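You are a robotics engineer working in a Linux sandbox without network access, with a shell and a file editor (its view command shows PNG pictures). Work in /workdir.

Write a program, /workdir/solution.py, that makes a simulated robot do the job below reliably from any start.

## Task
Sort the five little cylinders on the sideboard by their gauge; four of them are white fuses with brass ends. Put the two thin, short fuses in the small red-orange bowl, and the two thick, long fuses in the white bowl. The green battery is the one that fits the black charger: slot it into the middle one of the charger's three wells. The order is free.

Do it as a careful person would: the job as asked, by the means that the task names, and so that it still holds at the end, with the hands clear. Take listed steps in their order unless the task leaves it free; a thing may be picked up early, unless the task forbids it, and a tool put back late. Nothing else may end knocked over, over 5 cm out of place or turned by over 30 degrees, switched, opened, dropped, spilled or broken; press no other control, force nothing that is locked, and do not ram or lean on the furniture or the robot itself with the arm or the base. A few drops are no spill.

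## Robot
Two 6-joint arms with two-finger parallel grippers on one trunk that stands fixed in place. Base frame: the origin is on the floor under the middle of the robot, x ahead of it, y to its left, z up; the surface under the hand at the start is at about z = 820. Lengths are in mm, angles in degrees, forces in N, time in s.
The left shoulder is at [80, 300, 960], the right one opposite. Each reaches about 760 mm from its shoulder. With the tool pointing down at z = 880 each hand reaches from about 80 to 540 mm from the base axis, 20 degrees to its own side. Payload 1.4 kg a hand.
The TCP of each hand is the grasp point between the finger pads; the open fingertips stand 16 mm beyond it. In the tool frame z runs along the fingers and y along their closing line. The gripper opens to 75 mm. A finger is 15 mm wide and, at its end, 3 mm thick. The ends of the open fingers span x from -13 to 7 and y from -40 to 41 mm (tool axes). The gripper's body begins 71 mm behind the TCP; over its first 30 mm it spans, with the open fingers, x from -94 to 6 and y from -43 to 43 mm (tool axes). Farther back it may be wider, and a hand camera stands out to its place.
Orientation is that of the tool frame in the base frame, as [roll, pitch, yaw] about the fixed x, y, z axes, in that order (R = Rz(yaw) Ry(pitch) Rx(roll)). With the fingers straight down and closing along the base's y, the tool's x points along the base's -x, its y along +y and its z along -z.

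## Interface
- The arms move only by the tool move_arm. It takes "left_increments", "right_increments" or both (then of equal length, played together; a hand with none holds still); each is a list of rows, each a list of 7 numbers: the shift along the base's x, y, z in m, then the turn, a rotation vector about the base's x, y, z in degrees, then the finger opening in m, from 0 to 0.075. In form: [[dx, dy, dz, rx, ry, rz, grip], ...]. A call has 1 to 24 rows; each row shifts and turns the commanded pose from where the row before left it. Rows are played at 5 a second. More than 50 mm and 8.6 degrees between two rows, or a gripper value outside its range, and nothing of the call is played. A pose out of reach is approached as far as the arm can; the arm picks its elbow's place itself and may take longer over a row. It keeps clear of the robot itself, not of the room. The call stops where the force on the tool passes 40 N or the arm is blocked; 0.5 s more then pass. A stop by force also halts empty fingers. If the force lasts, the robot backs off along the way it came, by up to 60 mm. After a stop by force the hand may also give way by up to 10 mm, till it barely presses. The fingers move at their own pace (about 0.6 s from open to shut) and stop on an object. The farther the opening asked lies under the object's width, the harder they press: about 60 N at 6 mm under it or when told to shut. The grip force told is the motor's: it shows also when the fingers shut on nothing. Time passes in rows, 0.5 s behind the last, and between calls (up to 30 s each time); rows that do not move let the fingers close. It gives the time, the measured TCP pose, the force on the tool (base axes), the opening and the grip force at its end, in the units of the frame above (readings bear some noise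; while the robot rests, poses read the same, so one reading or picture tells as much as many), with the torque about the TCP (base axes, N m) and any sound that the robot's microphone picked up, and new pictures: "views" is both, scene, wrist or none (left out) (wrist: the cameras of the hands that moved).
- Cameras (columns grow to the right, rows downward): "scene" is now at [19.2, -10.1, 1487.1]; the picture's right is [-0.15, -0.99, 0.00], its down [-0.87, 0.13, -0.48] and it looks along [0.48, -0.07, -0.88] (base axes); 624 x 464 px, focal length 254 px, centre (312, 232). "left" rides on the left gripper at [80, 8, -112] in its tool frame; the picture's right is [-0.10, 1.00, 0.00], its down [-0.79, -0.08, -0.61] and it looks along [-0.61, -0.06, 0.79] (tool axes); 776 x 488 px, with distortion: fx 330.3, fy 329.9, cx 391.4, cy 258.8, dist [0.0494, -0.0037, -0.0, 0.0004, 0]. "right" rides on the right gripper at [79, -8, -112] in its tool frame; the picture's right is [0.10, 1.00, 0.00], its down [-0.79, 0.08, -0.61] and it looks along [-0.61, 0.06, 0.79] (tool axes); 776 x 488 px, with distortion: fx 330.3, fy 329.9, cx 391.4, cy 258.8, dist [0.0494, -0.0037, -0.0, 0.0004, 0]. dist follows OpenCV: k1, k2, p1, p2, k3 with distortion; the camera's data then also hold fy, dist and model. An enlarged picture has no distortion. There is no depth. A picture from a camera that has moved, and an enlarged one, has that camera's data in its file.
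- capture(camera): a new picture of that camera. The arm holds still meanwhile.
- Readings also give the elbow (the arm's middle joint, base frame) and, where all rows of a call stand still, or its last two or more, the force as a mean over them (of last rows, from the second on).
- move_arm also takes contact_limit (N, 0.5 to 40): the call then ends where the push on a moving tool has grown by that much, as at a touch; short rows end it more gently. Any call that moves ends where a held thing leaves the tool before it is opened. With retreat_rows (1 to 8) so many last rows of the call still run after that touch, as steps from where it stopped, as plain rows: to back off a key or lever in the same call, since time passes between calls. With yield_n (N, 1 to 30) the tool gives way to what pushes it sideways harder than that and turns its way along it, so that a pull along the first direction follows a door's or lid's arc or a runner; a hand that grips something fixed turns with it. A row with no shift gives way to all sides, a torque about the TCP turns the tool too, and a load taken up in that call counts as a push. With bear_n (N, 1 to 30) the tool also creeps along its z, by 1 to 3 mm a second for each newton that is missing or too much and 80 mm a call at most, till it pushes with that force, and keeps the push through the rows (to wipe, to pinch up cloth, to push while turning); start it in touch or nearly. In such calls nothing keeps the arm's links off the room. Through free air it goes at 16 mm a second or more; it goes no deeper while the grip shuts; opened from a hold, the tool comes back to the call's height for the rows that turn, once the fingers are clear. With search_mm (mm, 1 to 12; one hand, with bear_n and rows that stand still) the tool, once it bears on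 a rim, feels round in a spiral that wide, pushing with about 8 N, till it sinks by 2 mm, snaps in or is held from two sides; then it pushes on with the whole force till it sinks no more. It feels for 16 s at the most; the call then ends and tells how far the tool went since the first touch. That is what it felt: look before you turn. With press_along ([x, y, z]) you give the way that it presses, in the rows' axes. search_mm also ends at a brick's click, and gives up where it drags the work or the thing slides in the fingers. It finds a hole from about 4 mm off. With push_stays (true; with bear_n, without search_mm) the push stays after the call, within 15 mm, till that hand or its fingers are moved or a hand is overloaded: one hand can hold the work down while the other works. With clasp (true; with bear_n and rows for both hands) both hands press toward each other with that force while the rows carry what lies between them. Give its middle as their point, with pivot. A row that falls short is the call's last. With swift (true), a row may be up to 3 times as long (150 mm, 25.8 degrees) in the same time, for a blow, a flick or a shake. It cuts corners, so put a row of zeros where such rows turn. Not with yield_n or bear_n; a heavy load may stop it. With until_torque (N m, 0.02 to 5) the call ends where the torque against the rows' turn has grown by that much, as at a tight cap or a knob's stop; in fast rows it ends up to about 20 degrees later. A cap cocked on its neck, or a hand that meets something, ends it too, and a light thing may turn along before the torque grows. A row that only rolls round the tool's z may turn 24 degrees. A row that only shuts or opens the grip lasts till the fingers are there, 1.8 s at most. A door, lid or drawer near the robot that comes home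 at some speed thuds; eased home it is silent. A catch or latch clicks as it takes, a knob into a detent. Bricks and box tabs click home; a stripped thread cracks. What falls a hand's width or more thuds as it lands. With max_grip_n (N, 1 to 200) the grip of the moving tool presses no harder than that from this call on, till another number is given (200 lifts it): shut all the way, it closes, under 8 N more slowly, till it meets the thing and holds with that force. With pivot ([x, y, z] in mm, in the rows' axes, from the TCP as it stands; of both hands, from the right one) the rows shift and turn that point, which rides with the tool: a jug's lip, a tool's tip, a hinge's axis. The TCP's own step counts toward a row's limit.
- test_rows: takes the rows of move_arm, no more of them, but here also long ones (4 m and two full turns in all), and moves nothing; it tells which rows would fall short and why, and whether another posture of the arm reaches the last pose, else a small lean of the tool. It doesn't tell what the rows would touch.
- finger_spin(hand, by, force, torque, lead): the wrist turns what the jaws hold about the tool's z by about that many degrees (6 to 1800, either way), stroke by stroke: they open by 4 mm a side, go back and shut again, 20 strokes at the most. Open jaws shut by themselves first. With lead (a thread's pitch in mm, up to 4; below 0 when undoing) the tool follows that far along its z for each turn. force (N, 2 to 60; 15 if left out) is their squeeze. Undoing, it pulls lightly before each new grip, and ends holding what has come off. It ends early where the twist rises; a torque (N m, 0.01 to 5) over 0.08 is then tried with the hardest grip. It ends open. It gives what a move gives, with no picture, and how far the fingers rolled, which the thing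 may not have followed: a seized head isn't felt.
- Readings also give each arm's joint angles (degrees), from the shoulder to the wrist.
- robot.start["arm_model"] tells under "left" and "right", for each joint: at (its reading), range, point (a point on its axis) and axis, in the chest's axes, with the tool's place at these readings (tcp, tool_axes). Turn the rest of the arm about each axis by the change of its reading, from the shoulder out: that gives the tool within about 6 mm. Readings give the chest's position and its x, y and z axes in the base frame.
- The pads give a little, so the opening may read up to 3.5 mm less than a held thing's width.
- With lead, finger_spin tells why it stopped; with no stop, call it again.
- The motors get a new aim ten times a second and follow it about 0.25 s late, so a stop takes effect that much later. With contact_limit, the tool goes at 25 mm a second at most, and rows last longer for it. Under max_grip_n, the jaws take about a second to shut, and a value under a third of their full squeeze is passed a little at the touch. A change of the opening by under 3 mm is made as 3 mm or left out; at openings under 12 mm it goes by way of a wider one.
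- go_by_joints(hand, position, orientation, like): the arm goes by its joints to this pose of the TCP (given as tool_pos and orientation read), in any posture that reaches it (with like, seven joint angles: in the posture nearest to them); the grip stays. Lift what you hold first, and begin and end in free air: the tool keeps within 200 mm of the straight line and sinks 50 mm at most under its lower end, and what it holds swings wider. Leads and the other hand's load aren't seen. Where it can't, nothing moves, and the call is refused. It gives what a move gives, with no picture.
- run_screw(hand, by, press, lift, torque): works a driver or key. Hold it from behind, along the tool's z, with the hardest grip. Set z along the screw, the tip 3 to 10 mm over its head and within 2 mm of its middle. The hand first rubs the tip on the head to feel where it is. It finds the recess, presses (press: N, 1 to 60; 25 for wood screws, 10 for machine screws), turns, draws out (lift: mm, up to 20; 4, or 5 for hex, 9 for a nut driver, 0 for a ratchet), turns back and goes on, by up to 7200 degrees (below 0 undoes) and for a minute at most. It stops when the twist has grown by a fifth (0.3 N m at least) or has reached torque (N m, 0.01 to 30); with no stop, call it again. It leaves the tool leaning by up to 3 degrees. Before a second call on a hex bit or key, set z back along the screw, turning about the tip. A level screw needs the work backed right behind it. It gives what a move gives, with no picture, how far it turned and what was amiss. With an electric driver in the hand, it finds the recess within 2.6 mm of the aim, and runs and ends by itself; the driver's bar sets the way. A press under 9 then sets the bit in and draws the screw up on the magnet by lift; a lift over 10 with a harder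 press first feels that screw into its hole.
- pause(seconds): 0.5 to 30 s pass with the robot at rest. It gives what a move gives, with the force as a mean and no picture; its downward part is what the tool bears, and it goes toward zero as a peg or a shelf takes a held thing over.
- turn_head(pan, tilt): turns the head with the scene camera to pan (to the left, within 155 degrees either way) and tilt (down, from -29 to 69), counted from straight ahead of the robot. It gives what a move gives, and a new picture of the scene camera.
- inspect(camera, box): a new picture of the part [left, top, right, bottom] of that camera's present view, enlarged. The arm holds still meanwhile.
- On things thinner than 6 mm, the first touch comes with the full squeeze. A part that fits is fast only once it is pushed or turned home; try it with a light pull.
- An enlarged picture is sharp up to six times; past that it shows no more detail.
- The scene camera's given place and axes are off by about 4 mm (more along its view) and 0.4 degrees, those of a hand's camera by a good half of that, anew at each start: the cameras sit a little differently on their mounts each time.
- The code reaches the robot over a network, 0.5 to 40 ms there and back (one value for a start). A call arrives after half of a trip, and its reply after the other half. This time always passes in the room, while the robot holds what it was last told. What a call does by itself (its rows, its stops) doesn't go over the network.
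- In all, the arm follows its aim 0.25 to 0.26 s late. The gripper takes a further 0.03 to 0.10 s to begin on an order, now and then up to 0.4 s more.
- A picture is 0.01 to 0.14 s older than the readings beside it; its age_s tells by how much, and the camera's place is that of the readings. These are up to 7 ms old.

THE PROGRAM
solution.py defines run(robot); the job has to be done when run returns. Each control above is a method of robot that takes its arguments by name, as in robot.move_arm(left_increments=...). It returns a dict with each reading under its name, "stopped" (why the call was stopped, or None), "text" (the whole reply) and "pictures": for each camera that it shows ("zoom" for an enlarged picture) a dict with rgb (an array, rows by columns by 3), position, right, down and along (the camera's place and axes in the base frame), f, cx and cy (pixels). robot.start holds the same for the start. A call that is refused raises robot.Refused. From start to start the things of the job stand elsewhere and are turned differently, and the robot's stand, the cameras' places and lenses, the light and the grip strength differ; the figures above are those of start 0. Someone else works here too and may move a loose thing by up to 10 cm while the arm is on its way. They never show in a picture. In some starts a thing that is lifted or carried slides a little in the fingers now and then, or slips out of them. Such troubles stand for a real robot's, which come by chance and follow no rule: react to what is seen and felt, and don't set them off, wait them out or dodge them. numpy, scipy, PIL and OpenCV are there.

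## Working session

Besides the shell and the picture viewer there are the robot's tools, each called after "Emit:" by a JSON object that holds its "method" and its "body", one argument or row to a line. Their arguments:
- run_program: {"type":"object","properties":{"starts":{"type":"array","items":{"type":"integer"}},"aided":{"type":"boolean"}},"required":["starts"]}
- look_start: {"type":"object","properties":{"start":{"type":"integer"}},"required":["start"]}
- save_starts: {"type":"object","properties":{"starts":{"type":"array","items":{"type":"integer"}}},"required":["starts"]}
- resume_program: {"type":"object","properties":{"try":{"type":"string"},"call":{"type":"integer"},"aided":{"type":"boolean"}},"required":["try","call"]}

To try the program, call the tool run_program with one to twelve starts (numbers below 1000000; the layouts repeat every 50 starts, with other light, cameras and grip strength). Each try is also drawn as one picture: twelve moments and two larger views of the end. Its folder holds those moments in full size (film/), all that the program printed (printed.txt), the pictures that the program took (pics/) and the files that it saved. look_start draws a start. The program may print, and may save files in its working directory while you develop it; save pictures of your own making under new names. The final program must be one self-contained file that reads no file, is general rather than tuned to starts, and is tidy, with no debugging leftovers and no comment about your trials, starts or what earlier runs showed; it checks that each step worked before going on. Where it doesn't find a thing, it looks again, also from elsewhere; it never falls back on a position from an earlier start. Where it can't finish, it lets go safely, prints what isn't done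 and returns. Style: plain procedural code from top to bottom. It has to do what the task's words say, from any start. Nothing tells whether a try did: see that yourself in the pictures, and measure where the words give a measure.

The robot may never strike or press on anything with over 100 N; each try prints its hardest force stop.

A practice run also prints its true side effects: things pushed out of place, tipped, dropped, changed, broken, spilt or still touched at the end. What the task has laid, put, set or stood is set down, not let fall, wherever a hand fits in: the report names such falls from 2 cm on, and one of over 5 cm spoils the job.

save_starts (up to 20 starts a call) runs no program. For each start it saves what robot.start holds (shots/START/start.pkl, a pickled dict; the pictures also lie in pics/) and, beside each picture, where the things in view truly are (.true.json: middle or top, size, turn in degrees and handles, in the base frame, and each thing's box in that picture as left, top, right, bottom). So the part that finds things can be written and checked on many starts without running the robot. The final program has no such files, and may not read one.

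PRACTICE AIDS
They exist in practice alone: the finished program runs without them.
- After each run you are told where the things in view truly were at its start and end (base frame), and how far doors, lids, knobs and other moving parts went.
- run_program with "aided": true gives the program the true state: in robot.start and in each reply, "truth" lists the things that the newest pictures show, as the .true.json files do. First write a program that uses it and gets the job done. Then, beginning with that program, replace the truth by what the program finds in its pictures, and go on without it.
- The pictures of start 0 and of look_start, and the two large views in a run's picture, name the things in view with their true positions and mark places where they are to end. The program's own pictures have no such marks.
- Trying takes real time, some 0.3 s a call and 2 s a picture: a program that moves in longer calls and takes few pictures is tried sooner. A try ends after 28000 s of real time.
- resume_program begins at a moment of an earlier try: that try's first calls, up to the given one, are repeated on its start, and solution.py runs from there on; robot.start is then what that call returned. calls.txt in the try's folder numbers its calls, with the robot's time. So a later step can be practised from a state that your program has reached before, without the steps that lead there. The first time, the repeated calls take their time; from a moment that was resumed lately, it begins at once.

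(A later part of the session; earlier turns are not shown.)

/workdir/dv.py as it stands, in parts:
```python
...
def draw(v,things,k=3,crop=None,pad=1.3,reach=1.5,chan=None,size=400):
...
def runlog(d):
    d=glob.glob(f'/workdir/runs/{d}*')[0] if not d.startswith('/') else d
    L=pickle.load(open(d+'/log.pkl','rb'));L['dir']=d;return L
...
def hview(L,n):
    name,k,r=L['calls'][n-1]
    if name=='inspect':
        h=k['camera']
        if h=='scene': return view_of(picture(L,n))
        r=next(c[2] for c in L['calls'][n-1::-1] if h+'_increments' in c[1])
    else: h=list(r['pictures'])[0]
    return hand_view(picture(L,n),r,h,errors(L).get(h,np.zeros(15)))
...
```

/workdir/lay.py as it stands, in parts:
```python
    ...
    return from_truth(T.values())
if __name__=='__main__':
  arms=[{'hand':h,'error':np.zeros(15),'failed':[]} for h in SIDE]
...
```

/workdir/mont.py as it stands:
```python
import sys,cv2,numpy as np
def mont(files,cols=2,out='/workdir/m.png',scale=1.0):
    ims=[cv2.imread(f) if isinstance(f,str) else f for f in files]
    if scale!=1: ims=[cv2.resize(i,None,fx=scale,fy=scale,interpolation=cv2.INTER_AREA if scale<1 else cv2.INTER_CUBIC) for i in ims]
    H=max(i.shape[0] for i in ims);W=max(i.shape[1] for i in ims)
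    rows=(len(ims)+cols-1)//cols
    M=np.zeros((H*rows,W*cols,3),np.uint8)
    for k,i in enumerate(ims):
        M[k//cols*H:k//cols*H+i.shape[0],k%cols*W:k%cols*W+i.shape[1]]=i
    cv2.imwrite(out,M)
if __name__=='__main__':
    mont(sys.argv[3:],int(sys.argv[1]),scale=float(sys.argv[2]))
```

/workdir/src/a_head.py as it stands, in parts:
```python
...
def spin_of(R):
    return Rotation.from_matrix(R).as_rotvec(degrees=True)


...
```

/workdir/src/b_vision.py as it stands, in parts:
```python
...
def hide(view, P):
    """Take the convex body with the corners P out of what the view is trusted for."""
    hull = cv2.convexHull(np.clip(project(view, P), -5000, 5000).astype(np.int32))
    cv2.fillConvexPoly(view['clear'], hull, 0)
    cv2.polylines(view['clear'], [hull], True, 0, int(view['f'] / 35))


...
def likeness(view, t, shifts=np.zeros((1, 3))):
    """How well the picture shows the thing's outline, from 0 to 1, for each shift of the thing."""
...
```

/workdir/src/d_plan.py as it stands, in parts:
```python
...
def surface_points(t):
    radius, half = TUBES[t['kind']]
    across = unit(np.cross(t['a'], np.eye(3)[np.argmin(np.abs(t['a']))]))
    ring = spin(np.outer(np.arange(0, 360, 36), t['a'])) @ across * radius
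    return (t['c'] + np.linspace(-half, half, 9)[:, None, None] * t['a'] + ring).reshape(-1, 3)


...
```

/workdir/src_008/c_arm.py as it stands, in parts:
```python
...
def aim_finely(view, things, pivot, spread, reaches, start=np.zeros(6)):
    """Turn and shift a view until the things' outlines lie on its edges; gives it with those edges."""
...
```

Emit:
{"method": "run_program", "body": {
  "starts": [1,2,3,4,5,6,7,8],
  "aided": true
}}

```text
start 1: the program ran to its end; ended at 669 s after 396 calls; force stops 0; side effects: none; picture: runs/011_start1/film.png
truly, at the start (base frame, mm): 30 A cartridge fuse middle [520.0, -57.0, 827.0], turned 31.0 degrees; salsa bowl middle [547.0, -332.0, 842.0], turned -30.0 degrees; 30 A cartridge fuse middle [469.0, 91.0, 827.0], turned -157.0 degrees; 60 A cartridge fuse middle [632.0, -139.0, 830.0], turned -175.0 degrees; soup bowl middle [549.0, 256.0, 852.0], turned 24.0 degrees; 60 A cartridge fuse middle [608.0, 118.0, 830.0], turned 157.0 degrees; rechargeable battery middle [580.0, -66.0, 845.0], turned 171.0 degrees; charger well 2 top [700.0, -30.0, 832.0], turned -90.0 degrees; key card middle [540.0, 480.0, 821.0], turned 102.0 degrees; vaporiser switch middle [674.0, 190.0, 832.0], slid to -0.0 (shut 0.0, open 8.0); games drawer middle [596.0, -140.0, 713.0], slid to 0.0 (shut 0.0, open 312.0); sideboard top drawer middle [587.0, 367.0, 652.0], slid to 0.0 (shut 0.0, open 312.0); mosquito vaporiser middle [730.0, 190.0, 835.0], turned -90.0 degrees; charger switch middle [662.0, -50.0, 863.0], slid to 0.0 (shut 0.0, open 14.0); router middle [780.0, -330.0, 905.0], turned -90.0 degrees; dynamo torch middle [747.0, 431.0, 840.0], turned -100.0 degrees
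truly, at the end (base frame, mm): 30 A cartridge fuse middle [550.0, -337.0, 834.0], turned 85.0 degrees; salsa bowl middle [547.0, -332.0, 842.0], turned -30.0 degrees; 30 A cartridge fuse middle [548.0, -320.0, 834.0], turned 86.0 degrees; 60 A cartridge fuse middle [545.0, 239.0, 844.0], turned 82.0 degrees; soup bowl middle [549.0, 256.0, 852.0], turned 24.0 degrees; 60 A cartridge fuse middle [551.0, 258.0, 839.0], turned 85.0 degrees; rechargeable battery middle [699.0, -29.0, 857.0], turned 171.0 degrees; charger well 2 top [700.0, -30.0, 832.0], turned -90.0 degrees; key card middle [540.0, 480.0, 821.0], turned 102.0 degrees; safe key 1 middle [559.0, -626.0, 970.0], slid to -0.0 (shut 0.0, open 2.0); safe key 4 middle [559.0, -626.0, 938.0], slid to -0.0 (shut 0.0, open 2.0); safe key 7 middle [559.0, -626.0, 906.0], slid to -0.0 (shut 0.0, open 2.0); safe key C middle [559.0, -626.0, 874.0], slid to -0.0 (shut 0.0, open 2.0); safe key 2 middle [559.0, -660.0, 970.0], slid to -0.0 (shut 0.0, open 2.0); safe key 5 middle [559.0, -660.0, 938.0], slid to -0.0 (shut 0.0, open 2.0); safe key 8 middle [559.0, -660.0, 906.0], slid to -0.0 (shut 0.0, open 2.0)
truly, parts that move: vaporiser switch slides from 0 (shut) to 8 (open) mm: -0 at the start, -0 to -0 on the way, -0 at the end; games drawer slides from 0 (shut) to 312 (open) mm: 0 at the start, 0 to 0 on the way, 0 at the end; sideboard top drawer slides from 0 (shut) to 312 (open) mm: 0 at the start, 0 to 0 on the way, 0 at the end; charger switch slides from 0 (shut) to 14 (open) mm: 0 at the start, 0 to 0 on the way, 0 at the end; safe door turns from 0 (shut) to 100 (open) degrees: 0 at the start, 0 to 0 on the way, 0 at the end; bedding drawer slides from 0 (shut) to 312 (open) mm: 0 at the start, 0 to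 0 on the way, 0 at the end; safe key 1 slides from 0 (shut) to 2 (open) mm: -0 at the start, -0 to -0 on the way, -0 at the end; safe key 4 slides from 0 (shut) to 2 (open) mm: -0 at the start, -0 to -0 on the way, -0 at the end
Not done: not every thin fuse is seen in the red bowl.
Not done: not every thick fuse is seen in the white bowl.

start 2: the program ran to its end; ended at 680 s after 410 calls; force stops 0; side effects: none; picture: runs/011_start2/film.png
truly, at the start (base frame, mm): 30 A cartridge fuse middle [436.0, -309.0, 827.0], turned -143.0 degrees; salsa bowl middle [545.0, -312.0, 842.0], turned -159.0 degrees; 30 A cartridge fuse middle [451.0, 96.0, 827.0], turned 75.0 degrees; 60 A cartridge fuse middle [452.0, -156.0, 830.0], turned -138.0 degrees; soup bowl middle [524.0, 307.0, 852.0], turned 96.0 degrees; 60 A cartridge fuse middle [546.0, 42.0, 830.0], turned 26.0 degrees; rechargeable battery middle [413.0, -27.0, 845.0], turned 158.0 degrees; charger well 2 top [650.0, -30.0, 832.0], turned -90.0 degrees; key card middle [490.0, 480.0, 821.0], turned 102.0 degrees; games drawer middle [546.0, -140.0, 713.0], slid to 0.0 (shut 0.0, open 312.0); sideboard top drawer middle [537.0, 367.0, 652.0], slid to 0.0 (shut 0.0, open 312.0); mosquito vaporiser middle [680.0, 190.0, 835.0], turned -90.0 degrees; router middle [730.0, -330.0, 905.0], turned -90.0 degrees; charger switch middle [612.0, -50.0, 863.0], slid to 0.0 (shut 0.0, open 14.0); battery charger middle [640.0, -30.0, 838.0], turned -90.0 degrees; mosquito vaporiser cord middle [793.0, 200.0, 884.0]
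truly, at the end (base frame, mm): 30 A cartridge fuse middle [547.0, -304.0, 834.0], turned -93.0 degrees; salsa bowl middle [545.0, -312.0, 842.0], turned -159.0 degrees; 30 A cartridge fuse middle [542.0, -322.0, 834.0], turned 85.0 degrees; 60 A cartridge fuse middle [523.0, 326.0, 844.0], turned -83.0 degrees; soup bowl middle [524.0, 307.0, 852.0], turned 96.0 degrees; 60 A cartridge fuse middle [525.0, 307.0, 839.0], turned 97.0 degrees; rechargeable battery middle [649.0, -31.0, 857.0], turned 145.0 degrees; charger well 2 top [650.0, -30.0, 832.0], turned -90.0 degrees; key card middle [490.0, 480.0, 821.0], turned 102.0 degrees; safe key 1 middle [509.0, -626.0, 970.0], slid to -0.0 (shut 0.0, open 2.0); safe key 4 middle [509.0, -626.0, 938.0], slid to -0.0 (shut 0.0, open 2.0); safe key 7 middle [509.0, -626.0, 906.0], slid to -0.0 (shut 0.0, open 2.0); safe key C middle [509.0, -626.0, 874.0], slid to -0.0 (shut 0.0, open 2.0); safe key 2 middle [509.0, -660.0, 970.0], slid to -0.0 (shut 0.0, open 2.0); safe key 5 middle [509.0, -660.0, 938.0], slid to -0.0 (shut 0.0, open 2.0); safe key 8 middle [509.0, -660.0, 906.0], slid to -0.0 (shut 0.0, open 2.0)
truly, parts that move: games drawer slides from 0 (shut) to 312 (open) mm: 0 at the start, 0 to 0 on the way, 0 at the end; sideboard top drawer slides from 0 (shut) to 312 (open) mm: 0 at the start, 0 to 0 on the way, 0 at the end; charger switch slides from 0 (shut) to 14 (open) mm: 0 at the start, 0 to 0 on the way, 0 at the end; safe door turns from 0 (shut) to 100 (open) degrees: 0 at the start, 0 to 0 on the way, 0 at the end; bedding drawer slides from 0 (shut) to 312 (open) mm: 0 at the start, 0 to 0 on the way, 0 at the end; torch switch slides from 0 (shut) to 14 (open) mm: 0 at the start, 0 to 0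 on the way, 0 at the end; vaporiser switch slides from 0 (shut) to 8 (open) mm: -0 at the start, -0 to -0 on the way, -0 at the end; safe key 1 slides from 0 (shut) to 2 (open) mm: -0 at the start, -0 to -0 on the way, -0 at the end
Setback: the battery does not go into the well.
Not done: not every thick fuse is seen in the white bowl.

start 3: the program ran to its end; ended at 338 s after 184 calls; force stops 0; side effects: none; picture: runs/011_start3/film.png
truly, at the start (base frame, mm): 30 A cartridge fuse middle [631.0, -281.0, 827.0], turned 90.0 degrees; salsa bowl middle [604.0, -436.0, 842.0], turned -159.0 degrees; 30 A cartridge fuse middle [600.0, -74.0, 827.0], turned -134.0 degrees; 60 A cartridge fuse middle [546.0, -198.0, 830.0], turned 4.0 degrees; soup bowl middle [561.0, 277.0, 852.0], turned -160.0 degrees; 60 A cartridge fuse middle [606.0, 90.0, 830.0], turned -107.0 degrees; rechargeable battery middle [583.0, -200.0, 845.0], turned -60.0 degrees; charger well 2 top [700.0, -80.0, 832.0], turned -90.0 degrees; key card middle [540.0, 430.0, 821.0], turned 102.0 degrees; games drawer middle [596.0, -190.0, 713.0], slid to 0.0 (shut 0.0, open 312.0); sideboard top drawer middle [587.0, 317.0, 652.0], slid to 0.0 (shut 0.0, open 312.0); vaporiser switch middle [674.0, 140.0, 832.0], slid to -0.0 (shut 0.0, open 8.0); charger switch middle [662.0, -100.0, 863.0], slid to 0.0 (shut 0.0, open 14.0); dynamo torch middle [747.0, 381.0, 840.0], turned -100.0 degrees; mosquito vaporiser middle [730.0, 140.0, 835.0], turned -90.0 degrees; battery charger middle [690.0, -80.0, 838.0], turned -90.0 degrees
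truly, at the end (base frame, mm): 30 A cartridge fuse middle [601.0, -438.0, 834.0], turned 77.0 degrees; salsa bowl middle [604.0, -436.0, 842.0], turned -159.0 degrees; 30 A cartridge fuse middle [600.0, -74.0, 827.0], turned -134.0 degrees; 60 A cartridge fuse middle [546.0, -198.0, 830.0], turned 4.0 degrees; soup bowl middle [561.0, 277.0, 852.0], turned -160.0 degrees; 60 A cartridge fuse middle [560.0, 280.0, 839.0], turned -94.0 degrees; rechargeable battery middle [698.0, -80.0, 857.0], turned -51.0 degrees; charger well 2 top [700.0, -80.0, 832.0], turned -90.0 degrees; charger switch middle [662.0, -100.0, 863.0], slid to 0.0 (shut 0.0, open 14.0); battery charger middle [690.0, -80.0, 838.0], turned -90.0 degrees; games drawer middle [596.0, -190.0, 713.0], slid to 0.0 (shut 0.0, open 312.0); key card middle [540.0, 430.0, 821.0], turned 102.0 degrees; router plug middle [887.0, -220.0, 1000.0], turned -90.0 degrees; battery charger cord middle [838.0, -58.0, 864.0]; battery charger plug middle [887.0, -50.0, 1000.0], turned -90.0 degrees; router cord middle [855.0, -231.0, 869.0]
truly, parts that move: games drawer slides from 0 (shut) to 312 (open) mm: 0 at the start, 0 to 0 on the way, 0 at the end; sideboard top drawer slides from 0 (shut) to 312 (open) mm: 0 at the start, 0 to 0 on the way, 0 at the end; vaporiser switch slides from 0 (shut) to 8 (open) mm: -0 at the start, -0 to -0 on the way, -0 at the end; charger switch slides from 0 (shut) to 14 (open) mm: 0 at the start, 0 to 0 on the way, 0 at the end; safe key 1 slides from 0 (shut) to 2 (open) mm: -0 at the start, -0 to -0 on the way, -0 at the end; safe key 2 slides from 0 (shut) to 2 (open) mm: -0 at the start, -0 to -0 on the way, -0 at the end; safe key 4 slides from 0 (shut) to 2 (open)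 mm: -0 at the start, -0 to -0 on the way, -0 at the end; torch crank turns from 0 (shut) to 360 (open) degrees: -0 at the start, -0 to -0 on the way, -0 at the end
CRASH  plans += [plan for plan in relays if plan]
                               ^^^^^^
  File "solution.py", line 1383, in <genexpr>
    relays = (relay_plan(arms, t, things, free_spots(views, things, t), twists) for t in loose)
                                          ~~~~~~~~~~^^^^^^^^^^^^^^^^^^
  File "solution.py", line 1094, in free_spots
    around = labels[(np.abs(distance(P, charger) - 25) < 10) & (labels > 0)]
                            ~~~~~~~~^^^^^^^^^^^^
  File "solution.py", line 574, in distance
    d = P - t['c']
            ~^^^^^
TypeError: 'NoneType' object is not subscriptable

start 4: the program ran to its end; ended at 1070 s after 670 calls; force stops 1, the hardest at 40 N; side effects: none; picture: runs/011_start4/film.png
truly, at the start (base frame, mm): 30 A cartridge fuse middle [372.0, -3.0, 827.0], turned 176.0 degrees; salsa bowl middle [528.0, -206.0, 842.0], turned 167.0 degrees; 30 A cartridge fuse middle [518.0, 145.0, 827.0], turned 156.0 degrees; 60 A cartridge fuse middle [528.0, -107.0, 830.0], turned 99.0 degrees; soup bowl middle [415.0, 291.0, 852.0], turned 149.0 degrees; 60 A cartridge fuse middle [481.0, 13.0, 830.0], turned 64.0 degrees; rechargeable battery middle [409.0, -192.0, 845.0], turned -145.0 degrees; charger well 2 top [600.0, 20.0, 832.0], turned -90.0 degrees; vaporiser switch middle [574.0, 240.0, 832.0], slid to -0.0 (shut 0.0, open 8.0); key card middle [440.0, 530.0, 821.0], turned 102.0 degrees; mosquito vaporiser middle [630.0, 240.0, 835.0], turned -90.0 degrees; sideboard top drawer middle [487.0, 417.0, 652.0], slid to 0.0 (shut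 0.0, open 312.0); router middle [680.0, -280.0, 905.0], turned -90.0 degrees; torch switch middle [606.0, 488.0, 866.0], slid to 0.0 (shut 0.0, open 14.0); games drawer middle [496.0, -90.0, 713.0], slid to 0.0 (shut 0.0, open 312.0); dynamo torch middle [647.0, 481.0, 840.0], turned -100.0 degrees
truly, at the end (base frame, mm): 30 A cartridge fuse middle [530.0, -208.0, 834.0], turned 103.0 degrees; salsa bowl middle [528.0, -206.0, 842.0], turned 167.0 degrees; 30 A cartridge fuse middle [527.0, -209.0, 848.0], turned 102.0 degrees; 60 A cartridge fuse middle [414.0, 307.0, 843.0], turned 95.0 degrees; soup bowl middle [415.0, 291.0, 852.0], turned 149.0 degrees; 60 A cartridge fuse middle [417.0, 287.0, 839.0], turned 94.0 degrees; rechargeable battery middle [602.0, 20.0, 857.0], turned 172.0 degrees; charger well 2 top [600.0, 20.0, 832.0], turned -90.0 degrees; safe key 1 middle [459.0, -576.0, 970.0], slid to -0.0 (shut 0.0, open 2.0); safe key 4 middle [459.0, -576.0, 938.0], slid to -0.0 (shut 0.0, open 2.0); safe key 7 middle [459.0, -576.0, 906.0], slid to -0.0 (shut 0.0, open 2.0); key card middle [440.0, 530.0, 821.0], turned 102.0 degrees; safe key 2 middle [459.0, -610.0, 970.0], slid to -0.0 (shut 0.0, open 2.0); safe key C middle [459.0, -576.0, 874.0], slid to -0.0 (shut 0.0, open 2.0); safe key 5 middle [459.0, -610.0, 938.0], slid to -0.0 (shut 0.0, open 2.0); safe key 8 middle [459.0, -610.0, 906.0], slid to -0.0 (shut 0.0, open 2.0)
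truly, parts that move: vaporiser switch slides from 0 (shut) to 8 (open) mm: -0 at the start, -0 to -0 on the way, -0 at the end; sideboard top drawer slides from 0 (shut) to 312 (open) mm: 0 at the start, 0 to 0 on the way, 0 at the end; torch switch slides from 0 (shut) to 14 (open) mm: 0 at the start, 0 to 0 on the way, 0 at the end; games drawer slides from 0 (shut) to 312 (open) mm: 0 at the start, 0 to 0 on the way, 0 at the end; charger switch slides from 0 (shut) to 14 (open) mm: 0 at the start, 0 to 0 on the way, 0 at the end; safe door turns from 0 (shut) to 100 (open) degrees: 0 at the start, 0 to 0 on the way, 0 at the end; bedding drawer slides from 0 (shut) to 312 (open) mm: 0 at the start, 0 to 0 on the way, 0 at the end; safe knob turns from 0 (shut) to 80 (open) degrees: 0 at the start, 0 to 0 on the way, 0 at the end
Setback: the battery does not go into the well.
Setback: the battery does not go into the well.
Setback: the battery does not go into the well.
Setback: the fingers do not get down to the thick fuse.
Not done: not every thin fuse is seen in the red bowl.
Not done: not every thick fuse is seen in the white bowl.

start 5: the program ran to its end; ended at 627 s after 336 calls; force stops 0; side effects: none; picture: runs/011_start5/film.png
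truly, at the start (base frame, mm): 30 A cartridge fuse middle [514.0, -2.0, 827.0], turned 158.0 degrees; salsa bowl middle [537.0, -220.0, 842.0], turned 108.0 degrees; 30 A cartridge fuse middle [547.0, 58.0, 827.0], turned -49.0 degrees; 60 A cartridge fuse middle [678.0, -109.0, 830.0], turned 34.0 degrees; soup bowl middle [515.0, 336.0, 852.0], turned -168.0 degrees; 60 A cartridge fuse middle [496.0, 133.0, 830.0], turned 93.0 degrees; rechargeable battery middle [482.0, -111.0, 845.0], turned -115.0 degrees; charger well 2 top [700.0, 20.0, 832.0], turned -90.0 degrees; key card middle [540.0, 530.0, 821.0], turned 102.0 degrees; vaporiser switch middle [674.0, 240.0, 832.0], slid to -0.0 (shut 0.0, open 8.0); sideboard top drawer middle [587.0, 417.0, 652.0], slid to 0.0 (shut 0.0, open 312.0); games drawer middle [596.0, -90.0, 713.0], slid to 0.0 (shut 0.0, open 312.0); mosquito vaporiser middle [730.0, 240.0, 835.0], turned -90.0 degrees; torch switch middle [706.0, 488.0, 866.0], slid to 0.0 (shut 0.0, open 14.0); safe key 2 middle [559.0, -610.0, 970.0], slid to -0.0 (shut 0.0, open 2.0); router middle [780.0, -280.0, 905.0], turned -90.0 degrees
truly, at the end (base frame, mm): 30 A cartridge fuse middle [526.0, -229.0, 834.0], turned 91.0 degrees; salsa bowl middle [528.0, -218.0, 842.0], turned 113.0 degrees; 30 A cartridge fuse middle [524.0, -208.0, 834.0], turned -80.0 degrees; 60 A cartridge fuse middle [511.0, 353.0, 843.0], turned 104.0 degrees; soup bowl middle [515.0, 336.0, 852.0], turned -168.0 degrees; 60 A cartridge fuse middle [515.0, 333.0, 839.0], turned 105.0 degrees; rechargeable battery middle [701.0, 20.0, 857.0], turned -94.0 degrees; charger well 2 top [700.0, 20.0, 832.0], turned -90.0 degrees; safe key 1 middle [559.0, -576.0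, 970.0], slid to -0.0 (shut 0.0, open 2.0); safe key 4 middle [559.0, -576.0, 938.0], slid to -0.0 (shut 0.0, open 2.0); key card middle [540.0, 530.0, 821.0], turned 102.0 degrees; safe key 2 middle [559.0, -610.0, 970.0], slid to -0.0 (shut 0.0, open 2.0); safe key C middle [559.0, -576.0, 874.0], slid to -0.0 (shut 0.0, open 2.0); safe key 5 middle [559.0, -610.0, 938.0], slid to -0.0 (shut 0.0, open 2.0); safe key 0 middle [559.0, -610.0, 874.0], slid to -0.0 (shut 0.0, open 2.0); safe key 3 middle [559.0, -644.0, 970.0], slid to -0.0 (shut 0.0, open 2.0)
truly, parts that move: vaporiser switch slides from 0 (shut) to 8 (open) mm: -0 at the start, -0 to -0 on the way, -0 at the end; sideboard top drawer slides from 0 (shut) to 312 (open) mm: 0 at the start, 0 to 0 on the way, 0 at the end; games drawer slides from 0 (shut) to 312 (open) mm: 0 at the start, 0 to 0 on the way, 0 at the end; torch switch slides from 0 (shut) to 14 (open) mm: 0 at the start, 0 to 0 on the way, 0 at the end; safe key 2 slides from 0 (shut) to 2 (open) mm: -0 at the start, -0 to -0 on the way, -0 at the end; safe door turns from 0 (shut) to 100 (open) degrees: 0 at the start, 0 to 0 on the way, 0 at the end; charger switch slides from 0 (shut) to 14 (open) mm: 0 at the start, 0 to 0 on the way, 0 at the end; bedding drawer slides from 0 (shut) to 312 (open) mm: 0 at the start, 0 to 0 on the way, 0 at the end
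Not done: not every thick fuse is seen in the white bowl.

start 6: the program ran to its end; ended at 422 s after 221 calls; force stops 0; side effects: none; picture: runs/011_start6/film.png
truly, at the start (base frame, mm): 30 A cartridge fuse middle [515.0, -33.0, 827.0], turned -178.0 degrees; salsa bowl middle [460.0, -245.0, 842.0], turned -112.0 degrees; 30 A cartridge fuse middle [387.0, 31.0, 827.0], turned -52.0 degrees; 60 A cartridge fuse middle [568.0, -102.0, 830.0], turned -109.0 degrees; soup bowl middle [437.0, 386.0, 852.0], turned 52.0 degrees; 60 A cartridge fuse middle [458.0, 120.0, 830.0], turned 144.0 degrees; rechargeable battery middle [402.0, -71.0, 845.0], turned -167.0 degrees; charger well 2 top [600.0, 20.0, 832.0], turned -90.0 degrees; key card middle [440.0, 530.0, 821.0], turned 102.0 degrees; router middle [680.0, -280.0, 905.0], turned -90.0 degrees; vaporiser switch middle [574.0, 240.0, 832.0], slid to -0.0 (shut 0.0, open 8.0); games drawer middle [496.0, -90.0, 713.0], slid to 0.0 (shut 0.0, open 312.0); sideboard top drawer middle [487.0, 417.0, 652.0], slid to 0.0 (shut 0.0, open 312.0); mosquito vaporiser middle [630.0, 240.0, 835.0], turned -90.0 degrees; charger switch middle [562.0, 0.0, 863.0], slid to 0.0 (shut 0.0, open 14.0); safe door middle [470.0, -640.0, 942.0], turned to 0.0 degrees (shut 0.0, open 100.0)
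truly, at the end (base frame, mm): 30 A cartridge fuse middle [456.0, -238.0, 834.0], turned 98.0 degrees; salsa bowl middle [460.0, -245.0, 842.0], turned -112.0 degrees; 30 A cartridge fuse middle [459.0, -254.0, 834.0], turned -77.0 degrees; 60 A cartridge fuse middle [433.0, 372.0, 842.0], turned -81.0 degrees; soup bowl middle [437.0, 386.0, 852.0], turned 52.0 degrees; 60 A cartridge fuse middle [437.0, 393.0, 840.0], turned -82.0 degrees; rechargeable battery middle [601.0, 22.0, 857.0], turned -146.0 degrees; charger well 2 top [600.0, 20.0, 832.0], turned -90.0 degrees; safe key 1 middle [459.0, -576.0, 970.0], slid to -0.0 (shut 0.0, open 2.0); key card middle [440.0, 530.0, 821.0], turned 102.0 degrees; safe key 4 middle [459.0, -576.0, 938.0], slid to -0.0 (shut 0.0, open 2.0); safe key 7 middle [459.0, -576.0, 906.0], slid to -0.0 (shut 0.0, open 2.0); safe key 2 middle [459.0, -610.0, 970.0], slid to -0.0 (shut 0.0, open 2.0); safe key C middle [459.0, -576.0, 874.0], slid to -0.0 (shut 0.0, open 2.0); safe key 5 middle [459.0, -610.0, 938.0], slid to -0.0 (shut 0.0, open 2.0); safe key 8 middle [459.0, -610.0, 906.0], slid to -0.0 (shut 0.0, open 2.0)
truly, parts that move: vaporiser switch slides from 0 (shut) to 8 (open) mm: -0 at the start, -0 to -0 on the way, -0 at the end; games drawer slides from 0 (shut) to 312 (open) mm: 0 at the start, 0 to 0 on the way, 0 at the end; sideboard top drawer slides from 0 (shut) to 312 (open) mm: 0 at the start, 0 to 0 on the way, 0 at the end; charger switch slides from 0 (shut) to 14 (open) mm: 0 at the start, 0 to 0 on the way, 0 at the end; safe door turns from 0 (shut) to 100 (open) degrees: 0 at the start, 0 to 0 on the way, 0 at the end; bedding drawer slides from 0 (shut) to 312 (open) mm: 0 at the start,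 0 to 0 on the way, 0 at the end; torch switch slides from 0 (shut) to 14 (open) mm: 0 at the start, 0 to 0 on the way, 0 at the end; safe knob turns from 0 (shut) to 80 (open) degrees: 0 at the start, 0 to 0 on the way, 0 at the end
Setback: the thin fuse is not where it was.
Done: the fuses are in their bowls and the battery is in the middle well.

start 7: the program ran to its end; ended at 513 s after 274 calls; force stops 0; side effects: none; picture: runs/011_start7/film.png
truly, at the start (base frame, mm): 30 A cartridge fuse middle [580.0, -259.0, 827.0], turned -12.0 degrees; salsa bowl middle [481.0, -378.0, 842.0], turned -137.0 degrees; 30 A cartridge fuse middle [421.0, 44.0, 827.0], turned -23.0 degrees; 60 A cartridge fuse middle [557.0, -187.0, 830.0], turned -70.0 degrees; soup bowl middle [478.0, 201.0, 852.0], turned 48.0 degrees; 60 A cartridge fuse middle [517.0, -59.0, 830.0], turned 104.0 degrees; rechargeable battery middle [431.0, -151.0, 845.0], turned 30.0 degrees; charger well 2 top [650.0, -80.0, 832.0], turned -90.0 degrees; key card middle [490.0, 430.0, 821.0], turned 102.0 degrees; games drawer middle [546.0, -190.0, 713.0], slid to 0.0 (shut 0.0, open 312.0); sideboard top drawer middle [537.0, 317.0, 652.0], slid to 0.0 (shut 0.0, open 312.0); vaporiser switch middle [624.0, 140.0, 832.0], slid to -0.0 (shut 0.0, open 8.0); charger switch middle [612.0, -100.0, 863.0], slid to 0.0 (shut 0.0, open 14.0); dynamo torch middle [697.0, 381.0, 840.0], turned -100.0 degrees; mosquito vaporiser middle [680.0, 140.0, 835.0], turned -90.0 degrees; battery charger middle [640.0, -80.0, 838.0], turned -90.0 degrees
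truly, at the end (base frame, mm): 30 A cartridge fuse middle [483.0, -364.0, 834.0], turned 80.0 degrees; salsa bowl middle [481.0, -378.0, 842.0], turned -137.0 degrees; 30 A cartridge fuse middle [478.0, -391.0, 834.0], turned -106.0 degrees; 60 A cartridge fuse middle [479.0, 215.0, 843.0], turned -101.0 degrees; soup bowl middle [477.0, 197.0, 852.0], turned 50.0 degrees; 60 A cartridge fuse middle [476.0, 195.0, 840.0], turned 78.0 degrees; rechargeable battery middle [650.0, -78.0, 857.0], turned 48.0 degrees; charger well 2 top [650.0, -80.0, 832.0], turned -90.0 degrees; key card middle [490.0, 430.0, 821.0], turned 102.0 degrees; safe key 1 middle [509.0, -676.0, 970.0], slid to -0.0 (shut 0.0, open 2.0); safe key 4 middle [509.0, -676.0, 938.0], slid to -0.0 (shut 0.0, open 2.0); safe key 7 middle [509.0, -676.0, 906.0], slid to -0.0 (shut 0.0, open 2.0); safe key C middle [509.0, -676.0, 874.0], slid to -0.0 (shut 0.0, open 2.0); safe key 8 middle [509.0, -710.0, 906.0], slid to -0.0 (shut 0.0, open 2.0); safe key 0 middle [509.0, -710.0, 874.0], slid to -0.0 (shut 0.0, open 2.0); torch switch middle [656.0, 388.0, 866.0], slid to 0.0 (shut 0.0, open 14.0)
truly, parts that move: games drawer slides from 0 (shut) to 312 (open) mm: 0 at the start, 0 to 0 on the way, 0 at the end; sideboard top drawer slides from 0 (shut) to 312 (open) mm: 0 at the start, 0 to 0 on the way, 0 at the end; vaporiser switch slides from 0 (shut) to 8 (open) mm: -0 at the start, -0 to -0 on the way, -0 at the end; charger switch slides from 0 (shut) to 14 (open) mm: 0 at the start, 0 to 0 on the way, 0 at the end; router switch slides from 0 (shut) to 14 (open) mm: 14 at the start, 14 to 14 on the way, 14 at the end; safe door turns from 0 (shut) to 100 (open) degrees: 0 at the start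, 0 to 0 on the way, 0 at the end; torch switch slides from 0 (shut) to 14 (open) mm: 0 at the start, 0 to 0 on the way, 0 at the end; safe key 1 slides from 0 (shut) to 2 (open) mm: -0 at the start, -0 to -0 on the way, -0 at the end
Setback: the white bowl is not where it was.
Done: the fuses are in their bowls and the battery is in the middle well.

start 8: the program ran to its end; ended at 628 s after 323 calls; force stops 0; side effects: none; picture: runs/011_start8/film.png
truly, at the start (base frame, mm): 30 A cartridge fuse middle [480.0, -117.0, 827.0], turned 145.0 degrees; salsa bowl middle [502.0, -269.0, 842.0], turned -112.0 degrees; 30 A cartridge fuse middle [452.0, 33.0, 827.0], turned 45.0 degrees; 60 A cartridge fuse middle [627.0, -142.0, 830.0], turned 145.0 degrees; soup bowl middle [489.0, 249.0, 852.0], turned 129.0 degrees; 60 A cartridge fuse middle [536.0, 45.0, 830.0], turned -176.0 degrees; rechargeable battery middle [493.0, -22.0, 845.0], turned 77.0 degrees; charger well 2 top [650.0, -30.0, 832.0], turned -90.0 degrees; key card middle [490.0, 480.0, 821.0], turned 102.0 degrees; games drawer middle [546.0, -140.0, 713.0], slid to 0.0 (shut 0.0, open 312.0); sideboard top drawer middle [537.0, 367.0, 652.0], slid to 0.0 (shut 0.0, open 312.0); mosquito vaporiser middle [680.0, 190.0, 835.0], turned -90.0 degrees; router middle [730.0, -330.0, 905.0], turned -90.0 degrees; charger switch middle [612.0, -50.0, 863.0], slid to 0.0 (shut 0.0, open 14.0); battery charger middle [640.0, -30.0, 838.0], turned -90.0 degrees; mosquito vaporiser cord middle [793.0, 200.0, 884.0]
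truly, at the end (base frame, mm): 30 A cartridge fuse middle [501.0, -283.0, 834.0], turned -91.0 degrees; salsa bowl middle [502.0, -269.0, 842.0], turned -112.0 degrees; 30 A cartridge fuse middle [501.0, -259.0, 834.0], turned -83.0 degrees; 60 A cartridge fuse middle [487.0, 235.0, 843.0], turned 83.0 degrees; soup bowl middle [489.0, 249.0, 852.0], turned 129.0 degrees; 60 A cartridge fuse middle [489.0, 255.0, 839.0], turned -97.0 degrees; rechargeable battery middle [649.0, -31.0, 857.0], turned 69.0 degrees; charger well 2 top [650.0, -30.0, 832.0], turned -90.0 degrees; key card middle [490.0, 480.0, 821.0], turned 102.0 degrees; safe key 1 middle [509.0, -626.0, 970.0], slid to -0.0 (shut 0.0, open 2.0); safe key 4 middle [509.0, -626.0, 938.0], slid to -0.0 (shut 0.0, open 2.0); safe key 7 middle [509.0, -626.0, 906.0], slid to -0.0 (shut 0.0, open 2.0); safe key C middle [509.0, -626.0, 874.0], slid to -0.0 (shut 0.0, open 2.0); safe key 2 middle [509.0, -660.0, 970.0], slid to -0.0 (shut 0.0, open 2.0); safe key 5 middle [509.0, -660.0, 938.0], slid to -0.0 (shut 0.0, open 2.0); safe key 8 middle [509.0, -660.0, 906.0], slid to -0.0 (shut 0.0, open 2.0)
truly, parts that move: games drawer slides from 0 (shut) to 312 (open) mm: 0 at the start, 0 to 0 on the way, 0 at the end; sideboard top drawer slides from 0 (shut) to 312 (open) mm: 0 at the start, 0 to 0 on the way, 0 at the end; charger switch slides from 0 (shut) to 14 (open) mm: 0 at the start, 0 to 0 on the way, -0 at the end; safe door turns from 0 (shut) to 100 (open) degrees: 0 at the start, 0 to 0 on the way, 0 at the end; bedding drawer slides from 0 (shut) to 312 (open) mm: 0 at the start, 0 to 0 on the way, 0 at the end; torch switch slides from 0 (shut) to 14 (open) mm: 0 at the start, 0 to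 0 on the way, 0 at the end; vaporiser switch slides from 0 (shut) to 8 (open) mm: -0 at the start, -0 to -0 on the way, -0 at the end; safe key 1 slides from 0 (shut) to 2 (open) mm: -0 at the start, -0 to -0 on the way, -0 at the end
Setback: the thin fuse is not where it was.
Not done: not every thick fuse is seen in the white bowl.
```

```bash
cd /workdir; for s in 1 2 3 4 5 6 7 8; do echo == $s; grep -E "sight_battery|feed_in|TROUBLE|STOP|SOUND|cpu|fit_error" runs/011_start$s/out.txt | awk '!/fit_error/ || (++n%4==3)' | cut -c1-175 | sed 's/<battery//g; s/the commanded pose.*//'; done
```

```text
== 1
 23  fit_error [1.4 0.8 0.9 0.7 0.6 0.3 1.5]
 40  fit_error [0.7 1.2 0.7 0.6 0.6 0.7]
 64  sight_battery  [696.9 -39.7 894.0] [0.04 0.02 1.00] 0.13> foot [-4.9 -1.8 13.0]  [15.9 1.9 6.3] [-0.88 -0.00 -0.48] 0.13>
 70  sight_battery  [698.4 -35.3 887.6] [-0.02 0.00 1.00] 0.65> foot [-1.8 2.9 6.6]  [17.2 5.5 4.9] [-0.87 0.01 -0.50] 0.65>
 95  feed_in 23.00 0.71 [1.6 0.53 -0.71] [0.27 -0.46 -0.02] lead [-2.1 -3.8 -19.2] F [3.1 1.3 1.8]
102  sight_battery  [702.6 -38.6 892.9] [0.00 0.01 1.00] 0.84> foot [1.9 -0.50 11.9]  [16.1 4.6 7.2] [-0.86 0.01 -0.51] 0.84>
108  sight_battery  [703.3 -37.8 887.8] [0.00 -0.00 1.00] 0.72> foot [2.5 0.51 6.8]  [16.0 3.9 10.0] [-0.86 0.01 -0.51] 0.72>
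124  feed_in 23.00 1.76 [3.4 2.1 -1.8] [0.57 -1.4 0.06] lead [-5.5 -4.7 -18.5] F [6.5 3.3 1.6]
131  sight_battery  [703.6 -37.1 895.3] [0.01 -0.00 1.00] 0.90> foot [2.6 1.2 14.3]  [14.4 4.0 13.5] [-0.86 0.00 -0.51] 0.90>
137  sight_battery  [702.2 -38.1 889.9] [-0.00 -0.01 1.00] 0.84> foot [1.5 0.34 8.9]  [14.9 3.9 14.2] [-0.86 -0.01 -0.50] 0.84>
157  feed_in 23.00 24.78 [-0.64 1.2 -24.8] [0.10 0.15 0.19] lead [3.7 -3.3 -5.4] F [8.7 3.0 0.90]
276   STOP stopped in row 1 (right hand): the force on the tool changed by as much as was asked; 
396 cpu 108.78
== 2
 23  fit_error [4.4 1.4 0.9 1.3 0.7 0.8 0.8]
 39  fit_error [0.7 0.7 0.6 0.6 0.6 0.6 1.0]
 63  sight_battery  [647.8 -29.3 900.5] [0.01 -0.01 1.00] 1.00> foot [6.1 1.0 19.5]  [10.5 2.6 21.9] [-0.86 -0.00 -0.51] 1.00>
 69  sight_battery  [640.6 -28.4 887.1] [0.02 0.00 1.00] 0.47> foot [-1.5 1.6 6.1]  [11.1 3.7 20.7] [-0.87 0.01 -0.50] 0.47>
 85  feed_in 23.00 6.26 [2.4 -1.8 -6.3] [-0.75 -1.1 -0.06] lead [0.79 4.5 -19.8] F [1.4 0.50 4.0]
 92  sight_battery  [642.6 -30.7 903.7] [-0.00 0.00 1.00] 0.82> foot [1.1 -0.74 22.7]  [12.5 3.7 22.6] [-0.87 0.01 -0.50] 0.82>
 98  sight_battery  [640.0 -30.5 893.1] [0.00 0.01 1.00] 0.65> foot [-1.7 -0.68 12.1]  [12.6 2.5 21.7] [-0.87 0.02 -0.49] 0.65>
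114  feed_in 23.00 7.94 [2.9 -0.90 -7.9] [-0.66 -1.2 -0.03] lead [0.46 2.4 -18.0] F [-4.8 2.2 1.9]
121  sight_battery  [641.8 -29.2 903.4] [0.01 0.00 1.00] 0.82> foot [0.14 0.82 22.4]  [13.1 3.5 22.7] [-0.87 0.03 -0.49] 0.82>
128  sight_battery  [642.2 -29.0 895.1] [-0.01 0.01 1.00] 0.64> foot [0.76 0.90 14.1]  [12.2 5.1 22.5] [-0.87 0.03 -0.49] 0.64>
140  feed_in 23.00 7.62 [2.7 -2.5 -7.6] [-0.72 -1.3 0.00] lead [-3.0 6.1 -22.5] F [2.3 -1.1 1.8]
141 !! TROUBLE in bring_to_charger the battery does not go into the well
181  sight_battery  [639.4 -31.4 887.4] [0.01 0.02 1.00] 0.89> foot [-2.7 -1.8 6.4]  [11.3 -1.6 16.5] [-0.77 0.01 -0.64] 0.89>
188  sight_battery  [637.5 -30.5 894.3] [-0.00 -0.00 1.00] 0.92> foot [-4.1 -0.37 13.3]  [12.4 -0.57 12.1] [-0.76 0.01 -0.65] 0.92>
204  feed_in 23.00 25.36 [-0.95 -0.73 -25.4] [-0.20 0.47 -0.14] lead [4.8 1.7 -3.6] F [-0.80 -0.70 -0.30]
410 cpu 101.56
== 3
 23  fit_error [2.4 1.3 0.8 0.8 0.9 0.7 2.0]
 39  fit_error [0.7 0.7 0.9 0.7 0.7 0.6 0.8]
 63  sight_battery  [703.4 -74.5 903.0] [-0.01 -0.02 1.00] 0.91> foot [7.0 0.76 22.1]  [9.0 -2.3 21.6] [-0.86 -0.01 -0.52] 0.91>
 72  sight_battery  [696.8 -72.5 883.6] [0.02 0.01 1.00] 0.77> foot [-0.33 1.9 2.6]  [9.3 0.21 22.1] [-0.87 -0.00 -0.50] 0.77>
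 79  feed_in 23.00 24.92 [-0.33 -0.23 -24.9] [-0.04 0.32 0.04] lead [5.2 -1.00 -1.5] F [-4.6 -1.6 0.90]
184 cpu 77.16
== 4
 23  fit_error [2.0 1.0 1.0 0.9 0.8 0.7 1.0]
 40  fit_error [1.0 1.3 1.3 0.8 0.7 1.0 1.5]
 66  sight_battery  [595.9 23.9 898.8] [-0.00 0.03 1.00] 0.68> foot [2.8 -0.26 17.8]  [16.6 1.2 12.3] [-0.86 0.03 -0.51] 0.68>
 72  sight_battery  [594.6 26.9 888.6] [0.03 0.01 1.00] 0.63> foot [0.71 3.3 7.6]  [16.6 4.3 12.8] [-0.86 0.05 -0.50] 0.63>
 80  feed_in 23.00 5.91 [5.2 -1.9 -5.9] [-0.79 -1.4 0.12] lead [-3.9 5.4 -19.0] F [-6.7 4.0 1.5]
 87  sight_battery  [592.2 22.1 907.9] [-0.01 0.01 1.00] 0.88> foot [-0.76 -1.5 26.9]  [17.2 2.5 12.0] [-0.86 0.05 -0.50] 0.88>
 93  sight_battery  [592.8 22.3 888.0] [0.01 0.01 1.00] 0.61> foot [-0.70 -1.3 7.0]  [17.0 1.5 13.1] [-0.87 0.06 -0.49] 0.61>
102  feed_in 23.00 6.58 [3.3 -1.1 -6.6] [-0.77 -1.3 0.11] lead [-4.6 5.7 -24.2] F [-0.50 -0.10 3.4]
110  sight_battery  [593.1 25.1 905.3] [-0.00 0.00 1.00] 0.82> foot [-0.01 1.5 24.3]  [17.0 2.7 12.4] [-0.87 0.06 -0.50] 0.82>
116  sight_battery  [595.0 23.9 888.7] [0.01 0.01 1.00] 0.61> foot [1.6 0.25 7.7]  [17.7 4.5 13.5] [-0.87 0.07 -0.49] 0.61>
126  feed_in 23.00 6.71 [2.3 -2.4 -6.7] [-0.53 -1.1 -0.02] lead [-2.8 5.8 -20.1] F [-2.0 1.4 2.7]
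127 !! TROUBLE in bring_to_charger the battery does not go into the well
204  sight_battery  [593.2 23.7 902.0] [0.01 0.01 1.00] 0.86> foot [0.06 0.05 21.0]  [12.7 -0.54 14.3] [-0.88 -0.00 -0.48] 0.86>
210  sight_battery  [593.7 23.4 889.8] [0.02 0.02 1.00] 0.76> foot [0.41 -0.71 8.8]  [13.1 -1.4 15.1] [-0.89 0.01 -0.46] 0.76>
222  feed_in 23.00 2.15 [1.7 2.0 -2.1] [0.42 -0.58 0.06] lead [-5.1 -2.5 -19.1] F [-1.2 -0.20 1.8]
229  sight_battery  [593.6 22.3 908.4] [0.02 0.01 1.00] 0.89> foot [0.32 -1.4 27.4]  [13.5 -3.2 14.9] [-0.90 0.00 -0.43] 0.89>
235  sight_battery  [593.3 22.9 891.3] [-0.02 -0.01 1.00] 0.72> foot [1.00 -0.43 10.3]  [12.7 -3.7 15.4] [-0.89 0.01 -0.45] 0.72>
247  feed_in 23.00 1.96 [1.4 0.08 -2.0] [-0.02 -0.31 0.21] lead [-3.3 -2.7 -17.5] F [-1.2 -1.2 2.4]
257  sight_battery  [591.9 23.8 911.4] [-0.00 -0.00 1.00] 0.90> foot [-0.83 0.37 30.4]  [12.9 -3.7 14.8] [-0.89 0.01 -0.45] 0.90>
265  sight_battery  [590.6 25.8 881.2] [0.02 0.01 1.00] 0.41> foot [-2.7 2.0 0.17]  [13.9 -0.62 15.7] [-0.90 0.01 -0.44] 0.41>
274  feed_in 23.00 2.94 [1.6 0.28 -2.9] [0.45 -0.54 -0.06] lead [-1.3 -0.99 -17.2] F [-4.8 -3.5 1.7]
275 !! TROUBLE in bring_to_charger the battery does not go into the well
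352  sight_battery  [592.6 26.6 913.0] [0.01 -0.01 1.00] 0.53> foot [-0.59 3.3 32.0]  [9.4 2.4 10.2] [-0.88 -0.00 -0.47] 0.53>
358  sight_battery  [593.5 26.6 881.3] [-0.02 0.02 1.00] 0.53> foot [1.2 2.6 0.34]  [14.3 4.6 12.2] [-0.86 0.01 -0.51] 0.53>
367  feed_in 23.00 7.21 [4.1 -1.5 -7.2] [-0.72 -1.2 0.12] lead [-1.6 6.0 -20.9] F [-1.7 1.6 4.1]
374  sight_battery  [592.7 23.3 908.3] [-0.02 0.01 1.00] 0.80> foot [0.29 -0.43 27.3]  [14.7 4.9 11.4] [-0.86 0.01 -0.52] 0.80>
383  sight_battery  [594.1 23.1 883.3] [-0.00 -0.00 1.00] 0.55> foot [1.3 -0.27 2.3]  [15.0 4.9 12.4] [-0.86 0.01 -0.52] 0.55>
391  feed_in 23.00 7.66 [2.9 -1.8 -7.7] [-0.54 -0.99 0.01] lead [-1.1 4.3 -17.7] F [1.1 -0.70 2.9]
400  sight_battery  [592.1 23.2 908.2] [-0.00 0.00 1.00] 0.80> foot [-0.79 -0.41 27.2]  [14.0 5.0 11.7] [-0.85 0.01 -0.52] 0.80>
406  sight_battery  [593.0 22.1 889.3] [0.00 0.00 1.00] 0.54> foot [0.06 -1.5 8.3]  [13.9 4.2 11.6] [-0.86 0.01 -0.52] 0.54>
415  feed_in 23.00 6.62 [3.2 -1.3 -6.6] [-0.50 -1.0 0.04] lead [-1.0 5.3 -19.4] F [-0.60 -0.60 3.1]
416 !! TROUBLE in bring_to_charger the battery does not go into the well
457  sight_battery  [598.6 26.5 900.3] [0.01 0.01 1.00] 0.90> foot [5.5 2.7 19.3]  [11.4 -1.0 22.2] [-0.87 0.01 -0.49] 0.90>
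464  sight_battery  [592.7 23.5 882.4] [0.01 0.02 1.00] 0.65> foot [-0.40 -0.46 1.4]  [12.5 -0.51 22.9] [-0.88 0.01 -0.47] 0.65>
474  feed_in 23.00 24.90 [0.54 0.88 -24.9] [0.08 0.05 0.15] lead [4.4 -1.1 -1.6] F [-0.20 -0.30 0.80]
535   STOP stopped in row 1 (left hand): the force on the tool passed its limit at 40 N (the readings are from after the stop); 
535 !! TROUBLE in pick the fingers do not get down to the thick fuse
670 cpu 160.61
== 5
 23  fit_error [2.0 0.7 1.1 1.0 0.7 0.5 1.6]
 40  fit_error [0.7 0.7 1.2 0.6 0.5 0.6 1.1]
 65  sight_battery  [699.9 18.6 891.0] [0.00 0.01 1.00] 0.94> foot [-2.2 1.1 10.0]  [13.9 -1.5 6.9] [-0.86 0.00 -0.50] 0.94>
 73  sight_battery  [703.5 19.2 892.9] [-0.01 -0.01 1.00] 0.94> foot [1.8 2.0 11.9]  [13.7 0.89 6.8] [-0.86 0.00 -0.50] 0.94>
 89  feed_in 23.00 22.99 [0.61 -0.82 -23.0] [0.12 0.14 0.03] lead [4.1 3.5 -4.5] F [-4.0 0.70 0.70]
336 cpu 118.30
== 6
 23  fit_error [1.4 0.6 0.5 1.0 0.9 0.6 0.8]
 40  fit_error [1.0 0.9 0.8 0.6 0.6 0.7 0.9]
 67  sight_battery  [593.1 12.0 900.1] [-0.01 -0.00 1.00] 0.94> foot [-0.49 -4.2 19.1]  [11.6 -6.1 11.3] [-0.86 -0.01 -0.50] 0.94>
 74  sight_battery  [593.9 16.9 888.3] [0.02 0.01 1.00] 0.95> foot [-0.34 0.53 7.3]  [11.8 -5.1 11.5] [-0.87 0.00 -0.49] 0.95>
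 83  feed_in 23.00 23.70 [-0.03 0.21 -23.7] [0.10 -0.04 -0.03] lead [4.2 -0.12 -2.3] F [0.30 0.10 1.1]
158 !! TROUBLE in find_again the thin fuse is not where it was
221 cpu 63.26
== 7
 23  fit_error [1.6 1.4 0.8 0.9 0.8 0.6 1.6]
 39  fit_error [0.7 0.7 0.6 0.6 0.7 0.8]
 64  sight_battery  [641.0 -74.8 895.0] [0.00 -0.01 1.00] 0.94> foot [-3.1 2.2 14.0]  [14.3 -0.74 9.6] [-0.87 -0.02 -0.50] 0.94>
 71  sight_battery  [644.3 -76.6 893.9] [0.00 0.01 1.00] 0.94> foot [0.25 -0.17 12.9]  [12.6 -0.23 9.4] [-0.86 -0.02 -0.50] 0.94>
 80  feed_in 23.00 23.77 [-0.20 0.13 -23.8] [0.13 0.07 0.15] lead [2.2 0.83 -4.5] F [1.3 -0.90 1.8]
204 !! TROUBLE in find_again the white bowl is not where it was
204 !! TROUBLE in find_again the white bowl is not where it was
274 cpu 82.87
== 8
 23  fit_error [1.3 0.7 1.1 0.7 1.0 0.5 0.9]
 40  fit_error [0.6 0.8 0.7 0.7 0.7 0.7 1.0]
 65  sight_battery  [658.2 -29.1 899.1] [0.01 0.01 1.00] 0.91> foot [0.80 -1.7 18.1]  [11.4 -2.2 15.2] [-0.87 0.02 -0.50] 0.91>
 71  sight_battery  [657.6 -28.9 889.0] [0.00 0.00 1.00] 0.77> foot [0.24 -1.2 8.0]  [11.8 -2.7 15.2] [-0.87 0.01 -0.49] 0.77>
 80  feed_in 23.00 23.11 [-0.01 0.16 -23.1] [0.16 -0.23 0.10] lead [2.1 -0.54 -6.2] F [6.0 2.8 0.50]
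124 !! TROUBLE in find_again the thin fuse is not where it was
323 cpu 127.79
```

```bash
cd /workdir && cat > sb.py <<'EOF'
from dv import *
def cases(L):
    out=[]
    for n,tag,x in L['notes']:
        if tag=='battery':
            ns=[m for m in range(n-3,n+1) if L['calls'][m-1][0]=='inspect']
            out.append((n,ns,x[0],x[1]))
    return out
def truth(L,n,name):
    for t in L['calls'][n-1][2].get('truth',[]):
        if name in t['name']: return t
if __name__=='__main__':
  ims=[]
  for s,N in ((1,64),(1,70),(2,69),(4,72)):
    L=runlog(f'011_start{s}')
    for n,ns,b,ch in cases(L):
        if n!=N: continue
        for m in ns:
            v=hview(L,m);hide(v,surface_points(b))
            w,_=aim_finely(v,[ch],ch['c'],np.repeat([4.0,0.5],3),(6,4,2,1))
            print(s,m,w['p']-v['p'],spin_of(w['R']@v['R'].T),'%.2f'%likeness(w,ch)[0],truth(L,m,'recharge'))
            w['rgb']=(255*(w['rgb']/255.)**0.6).astype(np.uint8);w['clear']=w['whole']
            ims.append(draw(w,[ch,b],k=0.85,reach=0))
  mont(ims,2)
EOF
python3 sb.py | cut -c1-250
```

```text
1 62 [-2.4  3.4  0.1] [ 0.1 -0.3  0.3] 0.66 {'name': 'rechargeable battery', 'centre': [700.0, -25.0, 893.0], 'size': [14.0, 14.0, 50.0], 'yaw': 171.0, 'tilt': 1, 'foot_top_z': [868.0, 918.0]}
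1 64 [-3.2  2.1  1.8] [ 0.2 -0.2  0.3] 0.99 {'name': 'rechargeable battery', 'centre': [700.0, -25.0, 893.0], 'size': [14.0, 14.0, 50.0], 'yaw': 171.0, 'tilt': 1, 'foot_top_z': [868.0, 918.0]}
1 68 [-1.8  3.2 -0.5] [0.1 0.  0.4] 0.36 {'name': 'rechargeable battery', 'centre': [705.0, -23.0, 887.0], 'size': [14.0, 14.0, 50.0], 'yaw': 171.0, 'tilt': 1, 'foot_top_z': [861.0, 912.0]}
1 70 [-3.2  1.7  1.9] [ 0.2 -0.2  0.4] 0.93 {'name': 'rechargeable battery', 'centre': [705.0, -23.0, 887.0], 'size': [14.0, 14.0, 50.0], 'yaw': 171.0, 'tilt': 1, 'foot_top_z': [861.0, 912.0]}
2 67 [-4.4 -2.3  4.3] [-0.3  0.6  0.1] 0.79 {'name': 'rechargeable battery', 'centre': [640.0, -33.0, 891.0], 'size': [14.0, 14.0, 50.0], 'yaw': 172.0, 'tilt': 1, 'foot_top_z': [866.0, 916.0]}
2 69 [-6.8 -1.6  2.1] [-0.1 -0.4 -0.2] 1.00 {'name': 'rechargeable battery', 'centre': [640.0, -33.0, 891.0], 'size': [14.0, 14.0, 50.0], 'yaw': 172.0, 'tilt': 1, 'foot_top_z': [866.0, 916.0]}
4 70 [-1.7 -1.6  2.3] [-0.2  0.2 -0.2] 0.80 {'name': 'rechargeable battery', 'centre': [594.0, 19.0, 894.0], 'size': [14.0, 14.0, 50.0], 'yaw': -118.0, 'tilt': 1, 'foot_top_z': [869.0, 920.0]}
4 72 [-5.5  0.6  1.5] [ 0.1 -0.3 -0.5] 1.00 {'name': 'rechargeable battery', 'centre': [594.0, 19.0, 894.0], 'size': [14.0, 14.0, 50.0], 'yaw': -118.0, 'tilt': 1, 'foot_top_z': [869.0, 920.0]}
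```

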